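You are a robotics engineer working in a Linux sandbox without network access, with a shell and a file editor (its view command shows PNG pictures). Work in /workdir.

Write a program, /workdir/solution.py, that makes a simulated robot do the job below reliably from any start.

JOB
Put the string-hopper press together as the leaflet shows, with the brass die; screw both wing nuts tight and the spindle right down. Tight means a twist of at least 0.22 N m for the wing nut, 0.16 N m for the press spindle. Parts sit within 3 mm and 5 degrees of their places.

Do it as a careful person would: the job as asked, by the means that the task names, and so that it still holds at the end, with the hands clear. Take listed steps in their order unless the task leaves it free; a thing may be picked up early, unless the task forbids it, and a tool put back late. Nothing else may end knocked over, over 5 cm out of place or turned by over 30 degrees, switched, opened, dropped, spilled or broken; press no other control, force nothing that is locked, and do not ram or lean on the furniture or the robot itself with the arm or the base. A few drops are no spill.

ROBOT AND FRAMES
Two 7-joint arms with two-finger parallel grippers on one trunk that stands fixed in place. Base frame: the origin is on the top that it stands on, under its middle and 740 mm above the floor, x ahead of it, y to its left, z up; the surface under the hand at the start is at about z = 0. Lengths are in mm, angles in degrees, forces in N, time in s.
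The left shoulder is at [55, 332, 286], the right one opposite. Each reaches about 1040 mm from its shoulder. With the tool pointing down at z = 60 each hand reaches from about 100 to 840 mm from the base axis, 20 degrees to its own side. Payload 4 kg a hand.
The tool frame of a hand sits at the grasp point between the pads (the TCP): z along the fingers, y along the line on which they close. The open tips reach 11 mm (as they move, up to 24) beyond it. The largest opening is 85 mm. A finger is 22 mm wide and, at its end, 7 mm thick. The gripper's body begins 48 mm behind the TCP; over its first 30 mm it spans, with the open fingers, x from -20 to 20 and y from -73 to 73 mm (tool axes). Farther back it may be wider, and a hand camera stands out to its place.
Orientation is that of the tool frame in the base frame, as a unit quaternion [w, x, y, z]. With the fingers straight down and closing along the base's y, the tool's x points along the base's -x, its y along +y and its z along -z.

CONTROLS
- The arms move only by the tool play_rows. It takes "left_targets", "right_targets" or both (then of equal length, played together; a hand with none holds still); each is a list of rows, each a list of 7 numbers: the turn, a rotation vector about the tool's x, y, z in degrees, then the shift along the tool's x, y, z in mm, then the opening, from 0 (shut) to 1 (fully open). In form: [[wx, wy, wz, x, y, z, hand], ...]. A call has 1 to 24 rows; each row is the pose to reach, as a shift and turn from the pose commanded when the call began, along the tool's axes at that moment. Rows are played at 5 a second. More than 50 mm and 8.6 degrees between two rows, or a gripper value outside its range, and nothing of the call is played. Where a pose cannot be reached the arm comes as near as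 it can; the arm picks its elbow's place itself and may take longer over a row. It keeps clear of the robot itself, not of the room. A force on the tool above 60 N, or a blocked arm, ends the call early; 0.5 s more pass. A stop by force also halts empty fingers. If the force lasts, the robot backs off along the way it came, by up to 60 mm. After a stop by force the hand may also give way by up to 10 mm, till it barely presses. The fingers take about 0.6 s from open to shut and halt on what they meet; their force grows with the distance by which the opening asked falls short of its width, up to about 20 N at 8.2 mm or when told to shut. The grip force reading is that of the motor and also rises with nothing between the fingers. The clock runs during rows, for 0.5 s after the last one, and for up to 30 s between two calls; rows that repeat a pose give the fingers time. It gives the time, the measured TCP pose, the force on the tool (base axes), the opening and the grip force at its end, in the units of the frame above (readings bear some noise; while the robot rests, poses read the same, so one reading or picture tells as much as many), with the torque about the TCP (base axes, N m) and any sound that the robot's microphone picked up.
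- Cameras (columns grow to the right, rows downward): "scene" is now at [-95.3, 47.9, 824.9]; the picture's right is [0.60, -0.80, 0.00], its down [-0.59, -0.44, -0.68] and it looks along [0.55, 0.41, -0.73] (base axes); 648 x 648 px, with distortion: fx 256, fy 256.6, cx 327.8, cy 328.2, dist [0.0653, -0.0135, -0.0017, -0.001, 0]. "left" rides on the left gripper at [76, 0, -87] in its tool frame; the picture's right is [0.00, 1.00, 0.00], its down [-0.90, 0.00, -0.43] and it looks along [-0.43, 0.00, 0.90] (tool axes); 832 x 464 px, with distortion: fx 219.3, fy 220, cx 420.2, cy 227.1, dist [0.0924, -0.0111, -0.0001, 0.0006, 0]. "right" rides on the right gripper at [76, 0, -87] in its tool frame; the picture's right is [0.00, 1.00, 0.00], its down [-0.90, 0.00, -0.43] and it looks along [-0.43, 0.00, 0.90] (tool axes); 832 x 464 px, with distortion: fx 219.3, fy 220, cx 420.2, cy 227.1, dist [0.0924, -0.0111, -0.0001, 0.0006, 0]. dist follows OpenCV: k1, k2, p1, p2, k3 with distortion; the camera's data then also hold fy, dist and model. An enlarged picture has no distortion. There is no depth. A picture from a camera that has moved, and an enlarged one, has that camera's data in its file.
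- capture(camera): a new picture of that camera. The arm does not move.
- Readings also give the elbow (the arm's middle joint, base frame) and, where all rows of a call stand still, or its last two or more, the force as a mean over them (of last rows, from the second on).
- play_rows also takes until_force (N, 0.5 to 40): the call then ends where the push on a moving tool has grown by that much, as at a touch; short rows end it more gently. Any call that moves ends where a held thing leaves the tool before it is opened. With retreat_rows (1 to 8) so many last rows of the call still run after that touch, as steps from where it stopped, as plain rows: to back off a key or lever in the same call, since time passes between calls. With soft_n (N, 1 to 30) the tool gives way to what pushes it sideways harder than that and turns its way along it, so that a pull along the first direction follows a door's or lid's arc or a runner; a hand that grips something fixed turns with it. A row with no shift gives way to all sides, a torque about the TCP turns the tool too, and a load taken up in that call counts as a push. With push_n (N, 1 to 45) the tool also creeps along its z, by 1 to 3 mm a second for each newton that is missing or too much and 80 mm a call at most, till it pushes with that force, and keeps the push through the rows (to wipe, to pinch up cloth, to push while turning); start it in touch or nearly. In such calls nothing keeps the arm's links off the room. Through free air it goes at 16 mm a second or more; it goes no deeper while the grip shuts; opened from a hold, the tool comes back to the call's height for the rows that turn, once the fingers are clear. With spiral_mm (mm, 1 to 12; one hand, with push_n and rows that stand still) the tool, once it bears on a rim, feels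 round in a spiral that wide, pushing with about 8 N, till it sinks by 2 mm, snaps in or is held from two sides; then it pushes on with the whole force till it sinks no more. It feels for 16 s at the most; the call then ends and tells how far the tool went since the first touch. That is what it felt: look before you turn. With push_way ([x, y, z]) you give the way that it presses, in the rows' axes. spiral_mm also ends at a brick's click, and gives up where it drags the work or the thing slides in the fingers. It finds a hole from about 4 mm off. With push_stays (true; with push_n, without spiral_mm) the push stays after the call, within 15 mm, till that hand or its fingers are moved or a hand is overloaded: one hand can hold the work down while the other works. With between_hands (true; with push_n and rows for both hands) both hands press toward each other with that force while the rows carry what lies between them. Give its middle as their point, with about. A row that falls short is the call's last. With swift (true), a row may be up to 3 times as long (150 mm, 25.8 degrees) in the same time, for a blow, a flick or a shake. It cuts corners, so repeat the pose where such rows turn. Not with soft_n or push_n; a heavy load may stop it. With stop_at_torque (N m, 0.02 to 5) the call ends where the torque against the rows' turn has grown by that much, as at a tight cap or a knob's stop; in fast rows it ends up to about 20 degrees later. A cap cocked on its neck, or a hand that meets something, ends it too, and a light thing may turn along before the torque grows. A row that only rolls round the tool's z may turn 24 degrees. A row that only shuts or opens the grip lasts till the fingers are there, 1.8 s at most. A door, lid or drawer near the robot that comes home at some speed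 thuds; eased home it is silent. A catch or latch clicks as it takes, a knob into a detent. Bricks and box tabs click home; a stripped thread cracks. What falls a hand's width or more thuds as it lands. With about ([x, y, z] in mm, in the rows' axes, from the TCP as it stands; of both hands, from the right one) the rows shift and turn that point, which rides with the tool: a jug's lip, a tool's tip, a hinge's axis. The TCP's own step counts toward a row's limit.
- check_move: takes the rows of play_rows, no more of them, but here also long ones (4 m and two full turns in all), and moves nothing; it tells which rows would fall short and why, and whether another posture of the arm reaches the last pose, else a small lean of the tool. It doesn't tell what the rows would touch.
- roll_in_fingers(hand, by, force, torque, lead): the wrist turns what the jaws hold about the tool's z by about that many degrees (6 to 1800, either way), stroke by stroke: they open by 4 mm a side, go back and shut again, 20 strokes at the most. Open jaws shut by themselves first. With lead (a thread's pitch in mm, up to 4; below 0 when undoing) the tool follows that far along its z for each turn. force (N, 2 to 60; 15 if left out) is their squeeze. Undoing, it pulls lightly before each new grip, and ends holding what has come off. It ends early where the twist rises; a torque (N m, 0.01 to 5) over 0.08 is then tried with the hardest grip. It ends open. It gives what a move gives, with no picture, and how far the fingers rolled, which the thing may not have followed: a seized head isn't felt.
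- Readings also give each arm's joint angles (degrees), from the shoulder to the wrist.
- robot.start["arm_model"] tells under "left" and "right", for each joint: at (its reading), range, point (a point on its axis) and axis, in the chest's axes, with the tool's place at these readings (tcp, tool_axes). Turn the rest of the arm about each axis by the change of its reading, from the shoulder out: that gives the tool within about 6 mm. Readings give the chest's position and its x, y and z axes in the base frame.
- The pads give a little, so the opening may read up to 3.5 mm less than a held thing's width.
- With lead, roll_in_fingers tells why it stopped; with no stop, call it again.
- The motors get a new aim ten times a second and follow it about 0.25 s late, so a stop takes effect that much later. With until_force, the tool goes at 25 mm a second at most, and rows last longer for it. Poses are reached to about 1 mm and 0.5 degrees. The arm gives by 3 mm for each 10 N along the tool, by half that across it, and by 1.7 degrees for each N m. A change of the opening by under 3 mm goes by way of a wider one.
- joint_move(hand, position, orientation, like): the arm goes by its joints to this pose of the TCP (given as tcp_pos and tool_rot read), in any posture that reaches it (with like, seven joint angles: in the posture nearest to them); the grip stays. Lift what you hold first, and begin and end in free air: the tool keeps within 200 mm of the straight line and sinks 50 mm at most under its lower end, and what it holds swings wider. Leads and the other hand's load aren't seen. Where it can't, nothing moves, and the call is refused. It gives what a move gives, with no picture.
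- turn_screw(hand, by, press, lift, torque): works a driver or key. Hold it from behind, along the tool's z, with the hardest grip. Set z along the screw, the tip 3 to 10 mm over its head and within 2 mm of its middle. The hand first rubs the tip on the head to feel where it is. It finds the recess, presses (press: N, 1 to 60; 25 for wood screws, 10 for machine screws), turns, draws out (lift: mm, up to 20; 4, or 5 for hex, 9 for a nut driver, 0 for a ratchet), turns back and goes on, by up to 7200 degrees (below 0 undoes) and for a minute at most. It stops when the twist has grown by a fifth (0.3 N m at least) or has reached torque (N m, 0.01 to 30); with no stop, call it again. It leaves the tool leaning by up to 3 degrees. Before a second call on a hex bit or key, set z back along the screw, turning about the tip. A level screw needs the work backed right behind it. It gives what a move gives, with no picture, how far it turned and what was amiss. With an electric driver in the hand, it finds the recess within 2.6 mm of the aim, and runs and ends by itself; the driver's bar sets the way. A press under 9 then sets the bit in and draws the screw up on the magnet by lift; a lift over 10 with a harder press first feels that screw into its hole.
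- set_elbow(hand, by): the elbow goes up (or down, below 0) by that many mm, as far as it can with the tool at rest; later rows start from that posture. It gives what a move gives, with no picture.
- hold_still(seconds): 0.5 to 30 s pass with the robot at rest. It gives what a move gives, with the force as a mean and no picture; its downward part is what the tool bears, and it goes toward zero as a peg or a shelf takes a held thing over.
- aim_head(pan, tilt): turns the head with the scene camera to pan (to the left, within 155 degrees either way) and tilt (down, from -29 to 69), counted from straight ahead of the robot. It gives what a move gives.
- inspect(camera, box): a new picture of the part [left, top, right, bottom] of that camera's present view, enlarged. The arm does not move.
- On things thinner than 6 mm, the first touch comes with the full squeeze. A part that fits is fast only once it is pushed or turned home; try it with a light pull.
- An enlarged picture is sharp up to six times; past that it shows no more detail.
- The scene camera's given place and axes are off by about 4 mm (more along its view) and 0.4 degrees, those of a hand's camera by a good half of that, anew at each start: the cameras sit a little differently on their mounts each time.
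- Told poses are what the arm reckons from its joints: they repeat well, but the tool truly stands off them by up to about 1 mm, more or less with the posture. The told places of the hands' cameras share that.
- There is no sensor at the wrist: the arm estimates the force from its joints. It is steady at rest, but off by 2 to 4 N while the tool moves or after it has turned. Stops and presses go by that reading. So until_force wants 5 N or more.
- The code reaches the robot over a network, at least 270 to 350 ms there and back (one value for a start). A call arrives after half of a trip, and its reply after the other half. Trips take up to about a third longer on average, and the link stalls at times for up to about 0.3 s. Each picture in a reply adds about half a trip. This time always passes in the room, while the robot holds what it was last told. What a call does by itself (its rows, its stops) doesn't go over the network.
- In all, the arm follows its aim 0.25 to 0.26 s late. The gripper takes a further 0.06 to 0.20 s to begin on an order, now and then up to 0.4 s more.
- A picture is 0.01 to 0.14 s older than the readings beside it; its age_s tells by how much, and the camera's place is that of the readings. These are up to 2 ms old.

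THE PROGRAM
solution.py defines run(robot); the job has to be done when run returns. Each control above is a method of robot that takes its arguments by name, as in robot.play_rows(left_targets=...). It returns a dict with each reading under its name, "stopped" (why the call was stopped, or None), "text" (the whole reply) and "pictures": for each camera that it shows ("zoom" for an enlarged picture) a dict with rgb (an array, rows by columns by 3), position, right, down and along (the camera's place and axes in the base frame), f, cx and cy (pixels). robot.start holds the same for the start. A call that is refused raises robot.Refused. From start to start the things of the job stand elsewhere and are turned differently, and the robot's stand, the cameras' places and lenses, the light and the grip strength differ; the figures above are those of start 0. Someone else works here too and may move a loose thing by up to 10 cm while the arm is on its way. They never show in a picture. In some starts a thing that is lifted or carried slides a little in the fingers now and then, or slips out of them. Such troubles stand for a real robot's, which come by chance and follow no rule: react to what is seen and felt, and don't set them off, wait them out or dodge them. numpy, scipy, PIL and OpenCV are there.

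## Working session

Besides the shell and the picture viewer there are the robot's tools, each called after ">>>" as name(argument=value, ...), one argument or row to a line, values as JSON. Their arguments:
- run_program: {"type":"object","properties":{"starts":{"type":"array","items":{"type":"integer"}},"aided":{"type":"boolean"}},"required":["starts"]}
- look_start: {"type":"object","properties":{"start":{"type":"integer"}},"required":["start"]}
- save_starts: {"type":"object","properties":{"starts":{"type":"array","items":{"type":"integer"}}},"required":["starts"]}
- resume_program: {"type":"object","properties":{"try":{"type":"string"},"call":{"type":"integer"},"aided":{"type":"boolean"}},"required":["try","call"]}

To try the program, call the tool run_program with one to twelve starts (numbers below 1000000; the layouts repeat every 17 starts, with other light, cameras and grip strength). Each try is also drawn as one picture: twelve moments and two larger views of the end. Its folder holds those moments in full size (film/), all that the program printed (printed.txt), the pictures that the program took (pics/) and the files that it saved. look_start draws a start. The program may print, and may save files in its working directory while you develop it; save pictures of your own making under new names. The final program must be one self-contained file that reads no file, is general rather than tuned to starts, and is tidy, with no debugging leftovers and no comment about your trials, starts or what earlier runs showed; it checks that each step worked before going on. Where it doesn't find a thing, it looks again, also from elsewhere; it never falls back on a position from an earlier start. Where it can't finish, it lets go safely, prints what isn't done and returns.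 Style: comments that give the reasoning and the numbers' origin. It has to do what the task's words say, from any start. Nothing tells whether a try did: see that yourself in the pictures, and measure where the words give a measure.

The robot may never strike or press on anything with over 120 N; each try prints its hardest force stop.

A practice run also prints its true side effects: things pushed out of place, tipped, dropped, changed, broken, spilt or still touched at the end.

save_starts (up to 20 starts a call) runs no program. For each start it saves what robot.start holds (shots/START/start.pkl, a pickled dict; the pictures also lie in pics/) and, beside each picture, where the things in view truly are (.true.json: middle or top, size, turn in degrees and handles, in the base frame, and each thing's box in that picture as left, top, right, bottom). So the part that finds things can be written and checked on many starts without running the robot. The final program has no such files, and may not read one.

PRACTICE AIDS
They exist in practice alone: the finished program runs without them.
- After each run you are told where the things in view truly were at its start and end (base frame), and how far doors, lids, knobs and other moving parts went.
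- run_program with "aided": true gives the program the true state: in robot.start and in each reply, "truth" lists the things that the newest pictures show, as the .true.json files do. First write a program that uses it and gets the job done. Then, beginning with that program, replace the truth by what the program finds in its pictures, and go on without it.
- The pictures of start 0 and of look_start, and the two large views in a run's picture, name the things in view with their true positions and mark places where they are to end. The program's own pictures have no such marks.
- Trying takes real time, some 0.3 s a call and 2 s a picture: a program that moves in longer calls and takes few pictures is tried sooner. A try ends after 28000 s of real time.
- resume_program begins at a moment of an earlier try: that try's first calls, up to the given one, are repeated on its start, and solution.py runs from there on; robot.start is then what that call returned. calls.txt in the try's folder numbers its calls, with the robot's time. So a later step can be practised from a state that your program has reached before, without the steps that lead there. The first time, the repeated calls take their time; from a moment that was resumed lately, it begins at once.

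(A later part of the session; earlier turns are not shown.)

```bash
cd /workdir && cat src/d_views.py src/e_finding.py src/g_camera.py
```

```text
# ---------------------------------------------------------------------------------------------
# Pictures.
# ---------------------------------------------------------------------------------------------

FAINT_EDGE = 0.025  # change of the tones a pixel; about three times what the grain makes


def told_camera(picture):
    pose = shift(*picture["position"])
    pose[:3, :3] = np.transpose([picture["right"], picture["down"], picture["along"]])
    return pose


def lens_of(picture):
    return np.array([[picture["f"], 0, picture["cx"]],
                     [0, picture.get("fy", picture["f"]), picture["cy"]], [0, 0, 1]])


def sampled(image, pixels):
    """The image's values at an array of pixels; 0 outside of it."""
    flat = pixels.reshape(-1, 2).astype(np.float32)
    block = np.pad(flat, ((0, -len(flat) % 256 or 256), (0, 0))).reshape(-1, 256, 2)
    values = cv2.remap(image, block, None, cv2.INTER_LINEAR).reshape(-1, *image.shape[2:])
    return values[:len(flat)].reshape(*pixels.shape[:-1], *image.shape[2:])


class View:
    """A picture freed of distortion, with its camera's pose. covers: the corners of boxes in
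    front of the camera, whose part of the picture is of no use."""

    def __init__(self, picture, pose, covers=()):
        self.pose, self.eye, self.lens = pose, place_of(pose), lens_of(picture)
        self.projection = self.lens @ inverse(pose)[:3]
        self.rgb = picture["rgb"]
        usable = np.full(self.rgb.shape[:2], 255, np.uint8)
        if "dist" in picture:
            self.rgb, usable = (cv2.undistort(image, self.lens, np.array(picture["dist"], float))
                                for image in (self.rgb, usable))
        for corners in covers:
            cv2.fillConvexPoly(usable, cv2.convexHull(self.pixels(corners).astype(np.int32)), 0)
        self.usable = cv2.erode(usable, np.ones((7, 7)), borderValue=0)

    def pixels(self, points):
        seen = apply(self.projection, points)
        return seen[..., :2] / np.maximum(seen[..., 2:], 1.0)

    def shows(self, points):
        return (sampled(self.usable, self.pixels(points)) == 255) & (
            (points - self.eye) @ self.pose[:3, 2] > 1)

    def rays(self, pixels):
        """Directions through the pixels, each one unit long along the camera's axis."""
        flat = np.concatenate([pixels, np.ones_like(pixels[..., :1])], -1)
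        return flat @ np.linalg.inv(self.projection[:, :3]).T

    def mm_a_pixel(self, point):
        return (point - self.eye) @ self.pose[:3, 2] / self.lens[0, 0]

    def tones(self):
        """Logarithms of the colours, so that a contrast counts the same in shade and light."""
        return cv2.GaussianBlur(np.log(self.rgb + np.float32(8)), (0, 0), 0.9)

    @cached_property
    def slopes(self):
        """The products xx, xy and yy of the picture's gradient, summed over the colours."""
        tones, total = self.tones(), np.ones((1, 3))
        x, y = (cv2.Scharr(tones, -1, *order, scale=1 / 32) for order in ((1, 0), (0, 1)))
        return cv2.merge([cv2.transform(a * b, total) for a, b in ((x, x), (x, y), (y, y))])

    @cached_property
    def likeness(self):
        """How much each pixel looks like each coloured material: from -1 to 1, 0 where unknown."""
        # Between the ratios red to green and green to blue, each material lies on a ray of its
        # own that starts at the table's grey.
        red, green, blue = cv2.split(self.tones())
        strength, hue = cv2.cartToPolar(red - green + 0.01, green - blue - 0.12, angleInDegrees=True)
        coloured, known = np.clip((strength - 0.13) / 0.15, 0, 1), self.usable > 0
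        return {name: known * (2 * coloured * np.clip((half - abs(wrapped(hue - ray))) / 8, 0, 1) - 1)
                for name, ray, half in (("red", 5, 30), ("wood", 47, 21), ("brass", 71, 22))}

    def edges_across(self, pixels, normals, reach):
        """The offsets and weights of the five clearest edges that run across each normal."""
        steps = np.arange(-reach - 1, reach + 2, dtype=np.float32)
        xx, xy, yy = sampled(self.slopes, pixels[:, None] + steps[:, None] * normals[:, None]).T
        x, y = np.float32(normals.T)
        across = (xx * x * x + 2 * xy * x * y + yy * y * y).T
        steep = np.sqrt(np.maximum(across, 0))
        before, here, after = steep[:, :-2], steep[:, 1:-1], steep[:, 2:]
        square = (across > 0.9 * (xx + yy).T)[:, 1:-1]  # to the normal, within 18 degrees
        weights = np.where(square & (here >= before) & (here > after),
                           here ** 2 / (here ** 2 + FAINT_EDGE ** 2), 0)
        offsets = steps[1:-1] + np.clip(
            (after - before) / (2 * np.abs(2 * here - before - after) + 1e-6), -0.5, 0.5)
        clearest = np.argpartition(-weights, 4, axis=1)[:, :5]
        return np.take_along_axis(offsets, clearest, 1), np.take_along_axis(weights, clearest, 1)


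# ---------------------------------------------------------------------------------------------
# Finding a part: its colours tell roughly where it lies, its edges tell exactly.
# ---------------------------------------------------------------------------------------------

# match: the share of the part's visible edges that the picture confirms; seen: the share of its
# edges that nothing else covers; proof: the mm of edge confirmed beyond what chance gives.
Sighting = namedtuple("Sighting", "pose match seen proof")
CHANCE_MATCH = 0.25  # what a wrong pose reaches once it has been fitted

TRIAL_MOVES = np.vstack([np.zeros(6), np.random.default_rng(0).normal(size=(1200, 6))])


def covered(points, eye, others):
    """Whether any of the others, shapes with their poses, hides each point from the eye."""
    hidden = np.zeros(len(points), bool)
    for shape, pose in others:
        hidden |= shape.hides(apply(inverse(pose), points), apply(inverse(pose), eye))
    return hidden


def visible_edges(shape, pose, view, others):
    """The shape's edges that the view can show, and their share of those that face it."""
    eye = apply(inverse(pose), view.eye)
    edges = shape.edges(eye)
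    facing = edges[~shape.hides(edges[:, :3], eye)]
    edges = facing[view.shows(apply(pose, facing[:, :3]))]
    edges = edges[~covered(apply(pose, edges[:, :3]), view.eye, others)]
    return edges, len(edges) / max(len(facing), 1)


def best_move(effects, offsets, weights, so_far, spread, noise):
    """The move, counted in standard deviations, that lays most edges on edges of the picture.
    effects: by how many pixels each of its six parts shifts each edge. Near edges are easily
    taken for one another, so many moves are tried and the best few are followed up."""
    def nearness(gaps, blur):
        return weights * np.exp(-0.5 * (gaps / blur) ** 2)

    trials = spread * TRIAL_MOVES
    shifts = np.float32(trials @ effects.T)
    blur = max(2 * noise, 0.2 * shifts.std())
    table = nearness(offsets - blur / 2 * np.arange(-30, 31, dtype=np.float32)[:, None, None], blur)
    rows = np.clip(shifts * (2 / blur) + 30.5, 0, 60).astype(int)
    moves = trials[np.argsort(-np.take_along_axis(table.max(2), rows, 0).sum(1))[:8]]
    worth = 30 / len(effects) / noise ** 2  # errors of neighbouring edge points go together
    for width in np.geomspace(blur, 1.5 * noise, 6):
        pulls = nearness(offsets - (moves @ effects.T)[..., None], width)
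        aims = offsets[np.arange(len(offsets)), pulls.argmax(2)]
        weighed = worth * pulls.max(2)[:, None, :] * effects.T
        moves = np.linalg.solve(weighed @ effects + np.eye(6),
                                weighed @ aims[..., None] - so_far[:, None])[..., 0]
    matches = nearness(offsets - (moves @ effects.T)[..., None], 2 * noise).max(2)
    best = np.argmax(matches.mean(1) - 0.003 * length(so_far + moves) ** 2)
    return moves[best], matches[best]


def fitted(shape, guess, view, doubt, others=(), frame=None):
    """The pose near the guess at which the shape's edges lie on those in the view. doubt: the
    guess's standard deviations along and about the axes of the frame. others: shapes with their
    poses, which may cover it."""
    frame = shift(*apply(guess, shape.middle)) if frame is None else frame
    noise = np.hypot(0.4, 0.12 / view.mm_a_pixel(place_of(frame)))  # of the picture, of the model
    pose, so_far = guess, np.zeros(6)
    for spread in (1.0, 0.3, 0.05):
        edges, seen = visible_edges(shape, pose, view, others)
        if len(edges) < 20:
            return Sighting(guess, 0.0, 0.0, 0.0)
        points, along = np.hsplit(moved_edges(pose, edges), 2)
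        pixels = view.pixels(points)
        normals = unit(view.pixels(points + 0.1 * along) - pixels) @ [[0, 1], [-1, 0]]

        def after(move):
            return frame @ shift(*(move * doubt)[:3]) @ turn(*(move * doubt)[3:]) @ inverse(frame) @ guess

        effects = np.transpose([100 * np.sum(
            (view.pixels(apply(after(so_far + nudge), edges[:, :3])) - pixels) * normals, 1)
            for nudge in np.eye(6) / 100])
        reach = int(min(90, 5 + 4 * noise + 2.5 * spread * np.median(length(effects))))
        move, matches = best_move(effects, *view.edges_across(pixels, normals, reach),
                                  so_far, spread, noise)
        so_far = so_far + move
        pose = after(so_far)
    sizes = shape.step * length(np.cross(along, unit(points - view.eye)))
    return Sighting(pose, sizes @ matches / sizes.sum(), seen, sizes @ (matches - CHANCE_MATCH))


def refitted(shape, pose, view, doubt, doubt_if_moved, others=(), frame=None):
    """As fitted, for a thing that is taken to have moved only where that matches clearly better."""
    stayed, went = (fitted(shape, pose, view, each, others, frame) for each in (doubt, doubt_if_moved))
    return went if went.match > stayed.match + 0.12 and went.proof > stayed.proof else stayed


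def spread_out(points, count):
    """So many of the points, each as far as can be from those before it."""
    chosen, gaps = [], length(points - points.mean(0))
    for _ in range(count):
        chosen.append(points[gaps.argmax()])
        gaps = np.minimum(gaps, length(points - chosen[-1]))
    return np.array(chosen)


ALL_WAYS = spread_out(unit(TRIAL_MOVES[1:, :3]), 50)


@cache
def colour_probes(shape):
    """The shape's main colour, points on that, and the facets of a hull a little outside it."""
    colour = max(("red", "wood", "brass"), key=list(shape.materials).count)
    skin = shape.skin[shape.materials == colour]
    hull = ConvexHull(skin[(skin @ ALL_WAYS.T).argmax(0)] + (2 + shape.radius / 15) * ALL_WAYS)
    return colour, spread_out(skin, 48)[::-1], hull.points[hull.simplices], hull.equations[:, :3]


def coloured_middle(shape):
    return colour_probes(shape)[1].mean(0)


def guesses(shape, rest, view, around, reach, others=()):
    """Poses in which the shape would explain a patch of its colour, each with a score up to 1,
    the best first. rest: its pose at the origin, which is tried at all places and headings."""
    colour, inside, facets, normals = colour_probes(shape)
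    outside, sizes = facets.mean(1), length(np.ptp(facets, axis=1))

    def likeness(places, points):
        seen = (np.float32(apply(view.projection, places))[:, None]
                + np.float32(points @ view.projection[:, :3].T))
        return sampled(view.likeness[colour], seen[..., :2] / np.maximum(seen[..., 2:], 1))

    middle = apply(rest, coloured_middle(shape))
    line = np.arange(-reach, reach + 1, min(3 + shape.radius / 20, reach / 6))
    places = np.stack(np.meshgrid(line + around[0], line + around[1], 0.0), -1).reshape(-1, 3)
    places = places[view.shows(places + middle[2] * Z)]
    places = places[likeness(places, along_circle(15, middle[2], 10)[:, :3]).max(1) > 0]
    places = places[~covered(places + middle[2] * Z, view.eye,
                             [other for other in others if colour_probes(other[0])[0] == colour])]
    poses, scores = [], []
    headings = shape.period if abs(rest[2, 2]) > 0.999 else 360
    for angle in np.arange(0, headings or 1, 8 if shape.radius > 60 else 15):
        pose = turn(z=angle) @ shift(*-middle[:2]) @ rest
        some = places[likeness(places, apply(pose, inside[:10])).mean(1) > -0.3]
        # Of the points outside, those count that lie beside the shape as the camera sees it.
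        beside = sizes * np.maximum(0.4 - abs(unit(view.eye - some) @ pose[:3, :3] @ normals.T), 0)
        score = (likeness(some, apply(pose, inside)).mean(1)
                 - np.sum(beside * likeness(some, apply(pose, outside)), 1) / beside.sum(1)) / 2
        best = np.argsort(-score)[:60 if headings else 600]
        poses += [shift(*place) @ pose for place in some[best]]
        scores += list(score[best])
    order = np.argsort(scores)[::-1]
    return np.reshape(poses, (-1, 4, 4))[order], np.array(scores)[order]


def distinct(shape, poses, mm, degrees=180.0):
    """The numbers of the poses that differ from all earlier ones by so much."""
    middles, left = poses[:, :3] @ [*shape.middle, 1], np.arange(len(poses))
    while len(left):
        first = left[0]
        yield first
        alike = poses[left, :3, 2] @ poses[first, :3, 2]
        if shape.period:
            alike = np.minimum(alike, np.abs(poses[left, :3, 0] @ poses[first, :3, 0]))
        left = left[(length(middles[left] - middles[first]) > mm)
                    | (alike < np.cos(np.radians(degrees)) - 1e-6)]


def sightings(shape, rest, view, point, others):
    """Fits of the shape, resting like this, to what the view shows in the direction of the point."""
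    height = apply(rest, coloured_middle(shape))[2]
    around = view.eye + (point - view.eye) * (height - view.eye[2]) / (point[2] - view.eye[2])
    poses, scores = guesses(shape, rest, view, around, 15 + shape.radius / 6)
    aside = 2 + shape.radius / 30
    doubt = [aside, aside, 0.7, 0.3, 0.3, 5] if abs(rest[2, 2]) > 0.999 else [aside, aside, 2, 6, 6, 6]
    fits = [fitted(shape, poses[i], view, doubt, others)
            for i in itertools.islice(distinct(shape, poses[scores > 0.15], 15, 20), 3)]
    # A fit to a like thing of another size ends in the air or in the table.
    return [fit for fit in fits if abs(shape.foot(fit.pose) - shape.foot(rest)) < 5]


class HandCamera:
    """The camera on an arm. Its told place on the gripper is some mm off, so it is measured
    first against the pads, which have to be fully open for that."""

    def __init__(self, arm):
        self.arm, self.robot = arm, arm.robot
        picture = self.robot.start["pictures"][arm.side]
        self.lens, self.distortion = lens_of(picture), np.array(picture.get("dist", [0.0] * 5), float)
        self.size = np.array(picture["rgb"].shape[1::-1])
        self.told_mount = self.mount = inverse(arm.pose) @ told_camera(picture)
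        self.measured = False

    def measure_mount(self):
        if not self.measured:
            view = View(self.enlarged(apply(self.arm.pose, OPEN_PADS.points)), self.mount)
            pads = fitted(OPEN_PADS, np.eye(4), view, [3, 3, 4, 0.2, 0.2, 0.2])
            if pads.match > 0.6:
                self.mount, self.measured = inverse(pads.pose) @ self.mount, True

    def enlarged(self, points):
        seen = apply(inverse(self.arm.pose @ self.mount), points)
        slopes = np.clip(seen / np.maximum(seen[:, 2:], 1), [-1.8, -1.1, 1], [1.8, 1.1, 1])
        pixels = cv2.projectPoints(slopes, np.zeros(3), np.zeros(3), self.lens, self.distortion)[0]
        low = np.clip(pixels.min((0, 1)) - 8, 0, self.size - 40)
        high = np.clip(pixels.max((0, 1)) + 8, low + 40, self.size)
        box = [int(edge) for edge in (*low, *high)]
        return self.robot.inspect(camera=self.arm.side, box=box)["pictures"]["zoom"]

    def view_of(self, picture):
        # The picture tells its axes more finely than the arm's reading does.
        tool = told_camera(picture) @ inverse(self.told_mount)
        tool[:3, 3] = place_of(self.arm.pose)
        return View(picture, tool @ self.mount, apply(tool, corners_of(hand_boxes(self.arm.width)[:10])))

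    def wide(self):
        return self.view_of(self.robot.capture(camera=self.arm.side)["pictures"][self.arm.side])

    def close_up(self, points, margin):
        """An enlarged view of the points and of so many mm round them."""
        around = np.reshape(points, (-1, 1, 3)) + margin * ALL_WAYS[:20]
        return self.view_of(self.enlarged(np.vstack(around)))
```

```bash
cd /workdir && cat src/h_things.py src/i_room.py src/j_plan.py
```

```text
# ---------------------------------------------------------------------------------------------
# The things of the job: how each can lie, how it can be held and where it goes.
# ---------------------------------------------------------------------------------------------

Grasp = namedtuple("Grasp", "pose width cost")  # the tool's pose in the frame of the part
FINGER_PLAY = 14.0  # how much wider than a part the fingers are as they come and go
HEADINGS = np.array([turn(z=angle) for angle in range(0, 360, 15)])
MAKESHIFT = 8.0  # the cost of a grasp in which a part may turn any way as the fingers close


def crossings(points, boxes, direction, margins=0.0):
    """Where the line through each point enters and leaves each box grown by the margin."""
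    direction = np.where(np.abs(direction) < 1e-6, 1e-6, direction)
    middle = (boxes.mean(1) - points[:, None]) / direction
    half = (np.ptp(boxes, axis=1) / 2 + np.reshape(margins, (-1, 1, 1))) / np.abs(direction)
    return (middle - half).max(2), (middle + half).min(2)


def grasps_from(shape, frame, width, cost=0.0):
    """Grasps that close along the frame's y and reach down its z as far as its origin, with the
    tool leaning by any angle at which the hand stays off the shape; the straight one first."""
    for lean in sorted(range(-90, 91, 15), key=abs):
        # The frame's z crosses the pads 7 mm behind their tips, toward their lower corner.
        pose = (turn(y=lean) @ turn(x=180)
                @ shift(-np.clip(lean / 6, -5, 5), 0, 7 - tips_ahead(width)))
        pose = frame @ shift(z=-apply(pose, corners_of(hand_boxes(width)[0]))[:, 2].min()) @ pose
        points = apply(inverse(pose), shape.points)
        enter, leave = crossings(points, hand_boxes(width + 1), Z)
        if not np.any((enter < leave) & (leave > -1) & (enter < 20)):
            yield Grasp(pose, width, cost)
            if not np.allclose(frame[:2, 2:], 0):  # else the part's symmetry gives this one
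                yield Grasp(pose @ turn(z=180), width, cost)


def resting(shape, orientation):
    """The pose in which the shape, turned like this, touches the table under the origin."""
    x, y, _ = apply(orientation, shape.middle)
    return shift(-x, -y, -shape.foot(orientation)) @ orientation


def pinch_of_lying(shape, orientation, point, cost):
    """The pinch, for grasps_from, that reaches down to the table at a point of the lying shape."""
    rest = resting(shape, orientation)
    points, x = apply(rest, shape.points), apply(rest, point)[0]
    across = points[np.abs(points[:, 0] - x) < 11, 1]
    return inverse(rest) @ shift(x, (across.min() + across.max()) / 2), np.ptp(across), cost


def makeshift_grasps(part):
    """Grasps from all sides of a part as it lies, good only for getting it out of a corner."""
    shape = part.shape
    ends = spread_out(shape.points, int(shape.radius / 16))[:3].reshape(-1, 3)
    pinches = [pinch_of_lying(shape, turned @ part.pose, point, MAKESHIFT)
               for point in (shape.middle, *(0.6 * ends + 0.4 * shape.middle)) for turned in HEADINGS]
    widest = max(44, min(width for _, width, _ in pinches) + 8)
    return [grasp for pinch in pinches if pinch[1] < widest for grasp in grasps_from(shape, *pinch)]


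class Thing:
    """rests: the ways it can lie, the usual one first; it may be set down in the first `steady`
    of them. pinches: frames and widths for grasps_from. seat: its place in the stand's frame.
    Counted up from there, entry is the height at which it meets the press, guided that from which
    on it may be let go, and loose that at which it stays until it is screwed on by its pitch.
    least_match: from which match of its edges on a sighting is believed."""

    def __init__(self, shape, rests, pinches=(), seat=np.eye(4), entry=0.0, guided=0.0, loose=0.0,
                 pitch=0.0, steady=None, least_match=0.55):
        self.shape, self.name, self.least_match = shape, shape.name, least_match
        self.rests = [resting(shape, orientation) for orientation in rests]
        self.steady_rests = self.rests[:steady]
        self.grasps = [grasp for pinch in pinches for grasp in grasps_from(shape, *pinch)]
        self.symmetries = np.array([turn(z=angle) for angle in range(0, 360, shape.period or 15)])
        self.seat, self.entry, self.guided, self.loose, self.pitch = seat, entry, guided, loose, pitch
        self.pose = None  # where it is taken to be
        self.found = False  # whether a picture has confirmed that
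        self.turned = 0.0  # how far it has been screwed on
        self.mounted = False


def things_in_order():
    """The stand, then the parts in the order of the leaflet."""
    upright, sideways, upside_down = np.eye(4), turn(y=90), turn(y=180)
    # A fallen nut lies on its body, mostly with one wing down, or on the tops of both wings.
    fallen_nut = [*(turn(x=90) @ turn(z=roll) for roll in (22, 0, -22)), turn(x=121)]
    # The first pinch of each part ends just above what the part goes into; those off its middle
    # or on a slim spot cost extra. Steel on the grey table shows fainter edges than the rest.
    return [
        Thing(STAND, [upright], least_match=0.42),
        Thing(DIE, [upright, sideways, upside_down],
              [(shift(z=7), 58), (shift(z=14) @ upside_down, 58)], shift(z=66), entry=6),
        Thing(BARREL, [upright, sideways, upside_down],
              [(shift(z=28), 51), (shift(z=28) @ upside_down, 51)], shift(z=69), entry=13),
        Thing(PISTON, [upright, turn(y=100), upside_down],
              [(shift(z=58), 24), (shift(z=24), 24), (shift(z=15) @ upside_down, 44)],
              shift(z=69), entry=56, steady=2),
        Thing(BRIDGE, [upright, sideways, turn(x=90), upside_down],
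              [(shift(z=2), 26), (shift(z=14) @ upside_down, 26),
               (shift(16, 0, 2), 26, 3),
               *((shift(26, 0, 8) @ turn(x=side) @ shift(z=-8), 16, 3) for side in (90, -90))],
              BRIDGE_SEAT, entry=25),
        *(Thing(NUT, [upright, *fallen_nut],
                [*((shift(z=1.5) @ turn(z=askew), 19, abs(askew) / 24) for askew in (0, 24, -24)),
                 (shift(z=12) @ turn(z=90), 41.5, 3),
                 *(pinch_of_lying(NUT, turn(z=90) @ way, 19 * Z, 3) for way in fallen_nut)],
                side @ shift(STUD, 0, 185), entry=9, guided=7.5, loose=7.5, pitch=1.25)
          for side in BOTH_SIDES),
        Thing(SPINDLE, [turn(x=lean) for lean in (95.6, 75, 60, 45, 30, 0)],
              [(shift(z=75), 18), (shift(z=14) @ turn(z=90), 13.4),
               *((shift(end, 0, 81) @ turn(x=90) @ shift(z=-7), 18, 3) for end in (21, -21))],
              shift(z=143), entry=48, guided=36, loose=11, pitch=1.75, steady=1, least_match=0.42)]


# ---------------------------------------------------------------------------------------------
# The room: what is in the way.
# ---------------------------------------------------------------------------------------------


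def edge_points(view, others):
    """Where the view's edges are in space, from their shift in views taken a little aside."""
    grey, *other_greys = (each.tones().mean(2) for each in (view, *others))
    slopes = (np.int16(125 * cv2.Sobel(grey, -1, *order)) for order in ((1, 0), (0, 1)))
    edges = cv2.Canny(*slopes, 800 * FAINT_EDGE, 1400 * FAINT_EDGE, L2gradient=True)
    pixels = np.float32(np.argwhere(edges & view.usable)[:, ::-1])
    pixels = pixels[view.rays(pixels)[:, 2] < -0.45]
    rays = view.rays(pixels) / -view.rays(pixels)[:, 2:]
    patch = np.float32([*itertools.product((-2, 0, 2), repeat=2), *itertools.product((-1, 1), repeat=2)])

    def pattern(image, middles):
        values = sampled(image, np.float32(middles) + patch[:, None])
        return values - values.mean(0)

    mine = pattern(grey, pixels)
    nearness = np.linspace(1 / 3000, 1 / 140, 100)  # under a pixel from one depth to the next
    misfit, in_sight = np.zeros((2, len(nearness), len(pixels)), np.float32)
    for other, other_grey in zip(others, other_greys):
        for k, near in enumerate(nearness):
            there = other.pixels(view.eye + rays / near)
            theirs, shown = pattern(other_grey, there), sampled(other.usable, there) == 255
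            difference = np.sum((mine - theirs) ** 2, 0) / np.sum(mine ** 2 + theirs ** 2, 0)
            misfit[k] += np.where(shown, difference, 0.1) / len(others)
            in_sight[k] += shown
    best, each = misfit[1:-1].argmin(0) + 1, np.arange(len(pixels))
    before, least, after = (misfit[best + step, each] for step in (-1, 0, 1))
    rival = np.where(np.abs(np.arange(len(nearness))[:, None] - best) > 3, misfit, 9).min(0)
    sure = (in_sight[best, each] == len(others)) & (least < 0.1) & (rival > 2 * least + 0.02)
    best = best + 0.5 * (before - after) / np.maximum(before + after - 2 * least, 1e-6)
    return (view.eye + rays / np.interp(best, range(len(nearness)), nearness)[:, None])[sure]


def in_crowd(points, crowd, count, mm):
    """Whether each point has so many of the crowd that near; false matches come alone."""
    return KDTree(crowd).query(points, count)[0][:, -1] < mm


def lift_needed(pose, boxes, obstacles, margin=0.0, may_pass_under=False):
    """By how much boxes at this pose would have to rise to be clear above the table and the
    obstacles: rows of x, y, z, a margin of their own, and how far they reach down."""
    corners = np.vstack(apply(pose, corners_of(boxes)))
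    low, high = corners.min(0), corners.max(0) + [0, 0, np.inf]
    beyond = np.maximum(low - obstacles[:, :3], obstacles[:, :3] - high).max(1)
    near = obstacles[beyond < obstacles[:, 3] + margin]
    enter, leave = crossings(apply(inverse(pose), near[:, :3]), boxes, pose[2, :3], near[:, 3] + margin)
    met = (enter < leave) & ((leave > -near[:, 4:]) | (not may_pass_under))
    return np.max(-enter[met], initial=max(0.0, margin - 1.5 - low[2]))


def as_obstacles(points, margin, depth=0.0):
    return np.column_stack([points, *np.broadcast_arrays(margin, depth, points[:, 0])[:2]])


def hand_room(width):
    """The hand's boxes, with some air round all but the pads."""
    boxes = hand_boxes(width)
    boxes[2:] += [[-2.5], [2.5]]
    return boxes


class Room:
    """The things of the job by their shapes, all else by points on it."""

    def __init__(self, things, shoulders):
        self.things, self.shoulders = things, np.array(shoulders)
        self.cloud = np.zeros((0, 3))  # all points that were seen
        self.clutter = np.zeros((0, 3))  # those that stand for things to keep clear of
        self.table = None  # the borders of a piece of the plane that surely is table
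        # The arms stand on columns, which no hand gets over.
        self.columns = as_obstacles(np.vstack(self.shoulders[:, None] + along_circle(52, 200, 8)[:, :3]), 0, 500)

    def screens(self, eye, point, radius):
        """Whether what the eye sees toward a thing at the point is really much nearer, as are the
        leaflet's small drawings of the parts. False matches put up to 30 points in the way."""
        ray = point - eye
        share = (self.cloud - eye) @ ray / (ray @ ray)
        aside = length(self.cloud - eye - share[:, None] * ray)
        return np.sum((aside < 0.7 * radius * share) & (share < 0.7)) > 50

    def sift_cloud(self):
        points = self.cloud[self.cloud[:, 2] > 12]  # lower ones may be print or shadows on the table
        points = points[length(points[:, None, :2] - self.shoulders[:, :2]).min(1) > 75]
        points = points[in_crowd(points, points, 6, 10)]
        points = points[np.argsort(-points[:, 2])]  # of each patch of 5 mm, the highest is kept
        self.clutter = points[np.unique(points[:, :2] // 5, axis=0, return_index=True)[1]]
        near = self.clutter[length(self.clutter - place_of(self.things[0].pose)) < 500]
        on_table = [self.columns[:, :3], near[in_crowd(near, near, 20, 20)]]
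        for thing in self.things:
            if thing.found:
                self.place(thing, thing.pose)
                on_table.append(apply(thing.pose, thing.shape.points))
        self.table = ConvexHull(np.vstack(on_table)[:, :2]).equations

    def place(self, thing, pose):
        """Notes where a thing is. Its shape takes the place of the points on it and of strays."""
        thing.pose, thing.found = pose, True
        gaps = thing.shape.distance(apply(inverse(pose), self.clutter))
        self.clutter = self.clutter[(gaps > 14) & ((gaps > 60) | in_crowd(self.clutter, self.clutter[gaps > 14], 10, 20))]
        for part in self.things:
            if part.mounted:
                part.pose = self.things[0].pose @ part.seat

    def shape_and_others(self, thing):
        """What to look for, and the shapes and poses of what may cover it."""
        bridged = thing.shape is STAND and any(p.mounted and p.shape is BRIDGE for p in self.things)
        others = [(other.shape, other.pose) for other in self.things if other.found and other is not thing
                  and not (bridged and other.shape is BRIDGE)]
        return STAND_AND_BRIDGE if bridged else thing.shape, others

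    def obstacles(self, but):
        # High points are on sheets that show few of them, and are given a wider berth.
        rows = [as_obstacles(self.clutter, 3 + self.clutter[:, 2] / 15, self.clutter[:, 2])]
        for thing in self.things:
            if thing.pose is not None and thing is not but:
                margin = 0.3 if thing.mounted or thing.shape is STAND else 2.0
                rows.append(as_obstacles(apply(thing.pose, thing.shape.points), margin))
        return np.vstack(rows)

    def free_spots(self, thing, shoulder):
        """A few places on the table that are roomy and handy for that shoulder's arm."""
        line = np.arange(-360, 361, 20)
        spots = np.stack(np.meshgrid(line, line), -1).reshape(-1, 2) + self.things[0].pose[:2, 3]
        spots = spots[np.abs(length(spots - shoulder[:2]) - 450) < 160]  # for an upright tool
        inside = -(spots @ self.table[:, :2].T + self.table[:, 2]).max(1)
        taken = KDTree(np.vstack([self.obstacles(thing), self.columns])[:, :2])
        free = np.minimum(taken.query(spots)[0], 2 * inside) - min(thing.shape.radius, 45)
        worth = np.minimum(free, 60) - length(spots - thing.pose[:2, 3]) / 10
        poses = np.reshape([shift(*spots[i]) for i in np.argsort(-worth) if free[i] > 5], (-1, 4, 4))
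        return poses[list(itertools.islice(distinct(thing.shape, poses, 90), 4))]


# ---------------------------------------------------------------------------------------------
# Planning: which arm, which grasp, which way through the air.
# ---------------------------------------------------------------------------------------------

HOVER, NEAR = 100.0, 45.0  # how far back from a grasp the hand stops to look
REGRASP = 5.0  # the cost of setting a part down to take it anew
CLOSE_SHAVE = 10.0  # that of a grasp that leaves no air round the hand, and half of the fingers' play

Move = namedtuple("Move", "arm grasp start goal to_press")  # start and goal: poses of the tool


def effort(arm, poses):
    """About 1 for a tool that leans by 30 degrees; infinite for a pose out of reach."""
    lean = np.degrees(np.arccos(np.clip(-poses[..., 2, 2], -1, 1)))
    one_finger_lower = np.abs(poses[..., 2, 1])
    return (np.maximum(arm.strain(poses), arm.strain(poses @ shift(z=-HOVER))) + arm.parked
            + np.where(lean < 95, lean / 40 + (lean / 60) ** 2, np.inf) + 4 * one_finger_lower)


def crampedness(pose, width, obstacles):
    """0 for a grasp with room to spare; infinite if the hand can't get there or away."""
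    pose = shift(z=1.5) @ pose  # the pads may end that near above what the part stands on

    def blocked(play, margin):
        fingers, rest = np.split(hand_room(width + play), [4])
        beside = max(margin, 0)  # the fingers get their margin at their sides only
        return any(lift_needed(shift(z=up) @ pose @ shift(z=-back), boxes, obstacles, air, back < HOVER)
                   for back in (0, 15, 30, 50, 75, HOVER)
                   for boxes, up, air in ((fingers, 2 * beside, beside), (rest, 0, margin)))

    if blocked(0, 0) or blocked(FINGER_PLAY, 0):
        return np.inf if blocked(FINGER_PLAY / 2, -2) else CLOSE_SHAVE
    return next((cost for margin, cost in ((8, 0), (5, 0.6), (2, 1.2)) if not blocked(FINGER_PLAY, margin)), 2)


def easiest_chain(costs):
    """The cheapest way from the first station to the last, as pairs of hold and station, and its
    cost. costs: for each hold, those of taking or leaving the part at each station."""
    from_hold = costs[:, -1]
    for _ in range(3):
        from_station = REGRASP + (costs + from_hold[:, None]).min(0)
        from_station[[0, -1]] = np.inf, 0
        from_hold = (costs + from_station).min(1)
    chain, station = [], 0
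    while not chain or 0 < from_station[station] < np.inf:
        hold = (costs[:, station] + from_hold).argmin()
        chain += [(hold, station), (hold, station := (costs[hold] + from_station).argmin())]
    return chain, (costs[:, 0] + from_hold).min()


class Planner:
    def __init__(self, arms, room):
        self.arms, self.room, self.stand = arms, room, room.things[0]

    def stroke_start(self, arm, part, height):
        """A screw's pose from which half a turn keeps the wrist in the middle of its range."""
        axis = place_of(self.stand.pose @ part.seat)
        return shift(*axis + height * Z) @ turn(z=heading(axis - arm.shoulder) + 90)

    def screwing_arm(self, part):
        return min(self.arms, key=lambda arm: effort(
            arm, self.stroke_start(arm, part, 0) @ part.grasps[0].pose) + arm.parked)

    def obstacles(self, part):
        return np.vstack([self.room.obstacles(part), self.room.columns])

    def opening(self, part, pose, width):
        """How wide the fingers may be as they come to a grasp or leave it."""
        tight = crampedness(pose, width, self.obstacles(part)) >= CLOSE_SHAVE
        return width + (FINGER_PLAY / 2 if tight else FINGER_PLAY)

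    def stations(self, part, obstacles):
        """Where the part is, where it could be set down, and its place on the press; each with
        all the poses that come to the same."""
        spots = [spot for arm in self.arms for spot in self.room.free_spots(part, arm.shoulder)]
        ways = [pose @ np.array(BOTH_SIDES) for rest in part.steady_rests for pose in HEADINGS @ rest]
        if not part.shape.period:
            ways[:len(HEADINGS)] = [part.rests[0] @ part.symmetries]
        on_table = [spot @ way for spot in spots for way in ways
                    if not lift_needed(shift(z=4) @ spot @ way[0], part.shape.box, obstacles, 5)]
        on_press = [self.stand.pose @ part.seat @ shift(z=height) @ (HEADINGS if part.pitch else part.symmetries)
                    for height in sorted({part.loose, part.guided})]
        return [part.pose @ part.symmetries, *on_table, np.vstack(on_press)]

    def next_move(self, part, held=None, more_grasps=()):
        """The first of the moves that take the part onto the press most easily. There are several
        if it has to be set down and taken anew. held: the arm and the grasp that have it now."""
        holds = [held] * bool(held) + list(itertools.product(self.arms, [*part.grasps, *more_grasps]))
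        obstacles = self.obstacles(part)
        stations = self.stations(part, obstacles)
        poses, ends = np.vstack(stations), np.cumsum([0, *map(len, stations)])
        costs = np.array([self.rough_costs(part, *hold, poses, ends[-2]) for hold in holds])
        tested = np.zeros(costs.shape, int)
        if held:
            costs[:, :ends[1]], costs[0, 0], tested[0, 0] = np.inf, 0, 2
        # The slow tests, for room and then by asking the robot, are made only on what is in the lead.
        while True:
            chain, total = easiest_chain(np.minimum.reduceat(costs, ends[:-1], axis=1))
            if total == np.inf and not held and not more_grasps:
                return self.next_move(part, more_grasps=makeshift_grasps(part))
            if total == np.inf:
                raise Trouble("the hands find no way to move it")
            links = [(hold, ends[k] + costs[hold, ends[k]:ends[k + 1]].argmin()) for hold, k in chain]
            link = min(links[-1:] + links, key=tested.__getitem__)
            arm, grasp = holds[link[0]]
            tool = poses[link[1]] @ grasp.pose
            if tested[link] == 2:
                arm, grasp = holds[links[0][0]]
                return Move(arm, grasp, *(poses[i] @ grasp.pose for _, i in links[:2]),
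                            links[1][1] >= ends[-2])
            if tested[link] == 0:
                costs[link] += crampedness(tool, grasp.width, obstacles)
            elif arm.refuses(tool):
                costs[link] = np.inf
            tested[link] += 1

    @staticmethod
    def rough_costs(part, arm, grasp, poses, first_on_press):
        tools = poses @ grasp.pose
        lowest = (tools[:, 2, :3] @ np.vstack(corners_of(hand_room(grasp.width))).T).min(1)
        costs = np.where(lowest + tools[:, 2, 3] < -3, np.inf, effort(arm, tools) + grasp.cost / 2)
        on_press = slice(first_on_press, None)
        if grasp.cost == MAKESHIFT:  # it is set down as nearly as can be the way that it lay
            level = poses[:, 2, :3] @ part.pose[2, :3]
            costs[level < level[len(part.symmetries):first_on_press].max(initial=0) - 0.01] = np.inf
            costs[on_press] = np.inf
        elif part.shape is NUT:
            # A nut gets half a turn before it is let go, so the tool has to be on its axis and
            # the wrist wound back.
            wound_back = np.abs(arm.postures(tools[on_press])[:, 5] + 90) < 8
            fit = wound_back & within(grasp.pose, part.grasps[0].pose, 5, 10)
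            costs[on_press] += np.where(fit, 0, np.inf)
        else:
            # A part that is let go early has to slide in by itself; a finger under it would tip it.
            early = poses[on_press, 2, 3] > poses[first_on_press, 2, 3] + 1
            costs[on_press] += np.where(early, 1.5 if abs(grasp.pose[2, 1]) < 0.5 else np.inf, 0)
        return costs

    def ways(self, arm, goal, held, grasp):
        """Lists of poses that lead up, across and down to the goal, the lowest and straightest
        first. What is held is carried low, in case it slips."""
        obstacles, bodies = self.room.obstacles(held), [(np.eye(4), hand_room(arm.width))]
        if held:
            bodies.append((inverse(grasp.pose), held.shape.box))

        def lift(pose, margin, floor=0):
            return max(max(lift_needed(pose @ frame, boxes, obstacles, margin),
                           floor - apply(pose @ frame, corners_of(boxes))[..., 2].min())
                       for frame, boxes in bodies)

        # Lower than the press's ring, the hand may have to back out from under something first.
        backs = [shift(z=4) @ arm.pose @ shift(z=-back) for back in np.linspace(0, HOVER, 6)]
        start = next((pose for pose in backs if arm.pose[2, 3] < 90 and lift(pose, -2) <= 0), arm.pose)
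        straight = arm.between(start, goal)
        detours = [shift(*150 * way[:3, 0]) @ straight[len(straight) // 2] for way in HEADINGS[::4]]
        for floor, via in itertools.product((35 if held else 100, 160, 280), (None, *detours)):
            poses = np.vstack([straight] if via is None else [arm.between(start, via), arm.between(via, goal)])
            out = poses[:, :2, 3] - arm.shoulder[:2]
            # This far from its column, the hand may turn freely even with the bridge in it.
            poses[:, :2, 3] += unit(out) * np.maximum(180 - length(out), 0)[:, None]
            poses[:, 2, 3] = min(start[2, 3], goal[2, 3])
            lifts = np.array([lift(pose, 18, floor) for pose in poses])
            rising, falling = np.maximum.accumulate(lifts), np.maximum.accumulate(lifts[::-1])[::-1]
            # Each height is reached a step early and kept a step longer, so that no corner is cut.
            poses[:, 2, 3] += np.minimum([*rising[1:], rising[-1]], [falling[0], *falling[:-1]])
            yield [start, *poses, goal]
```

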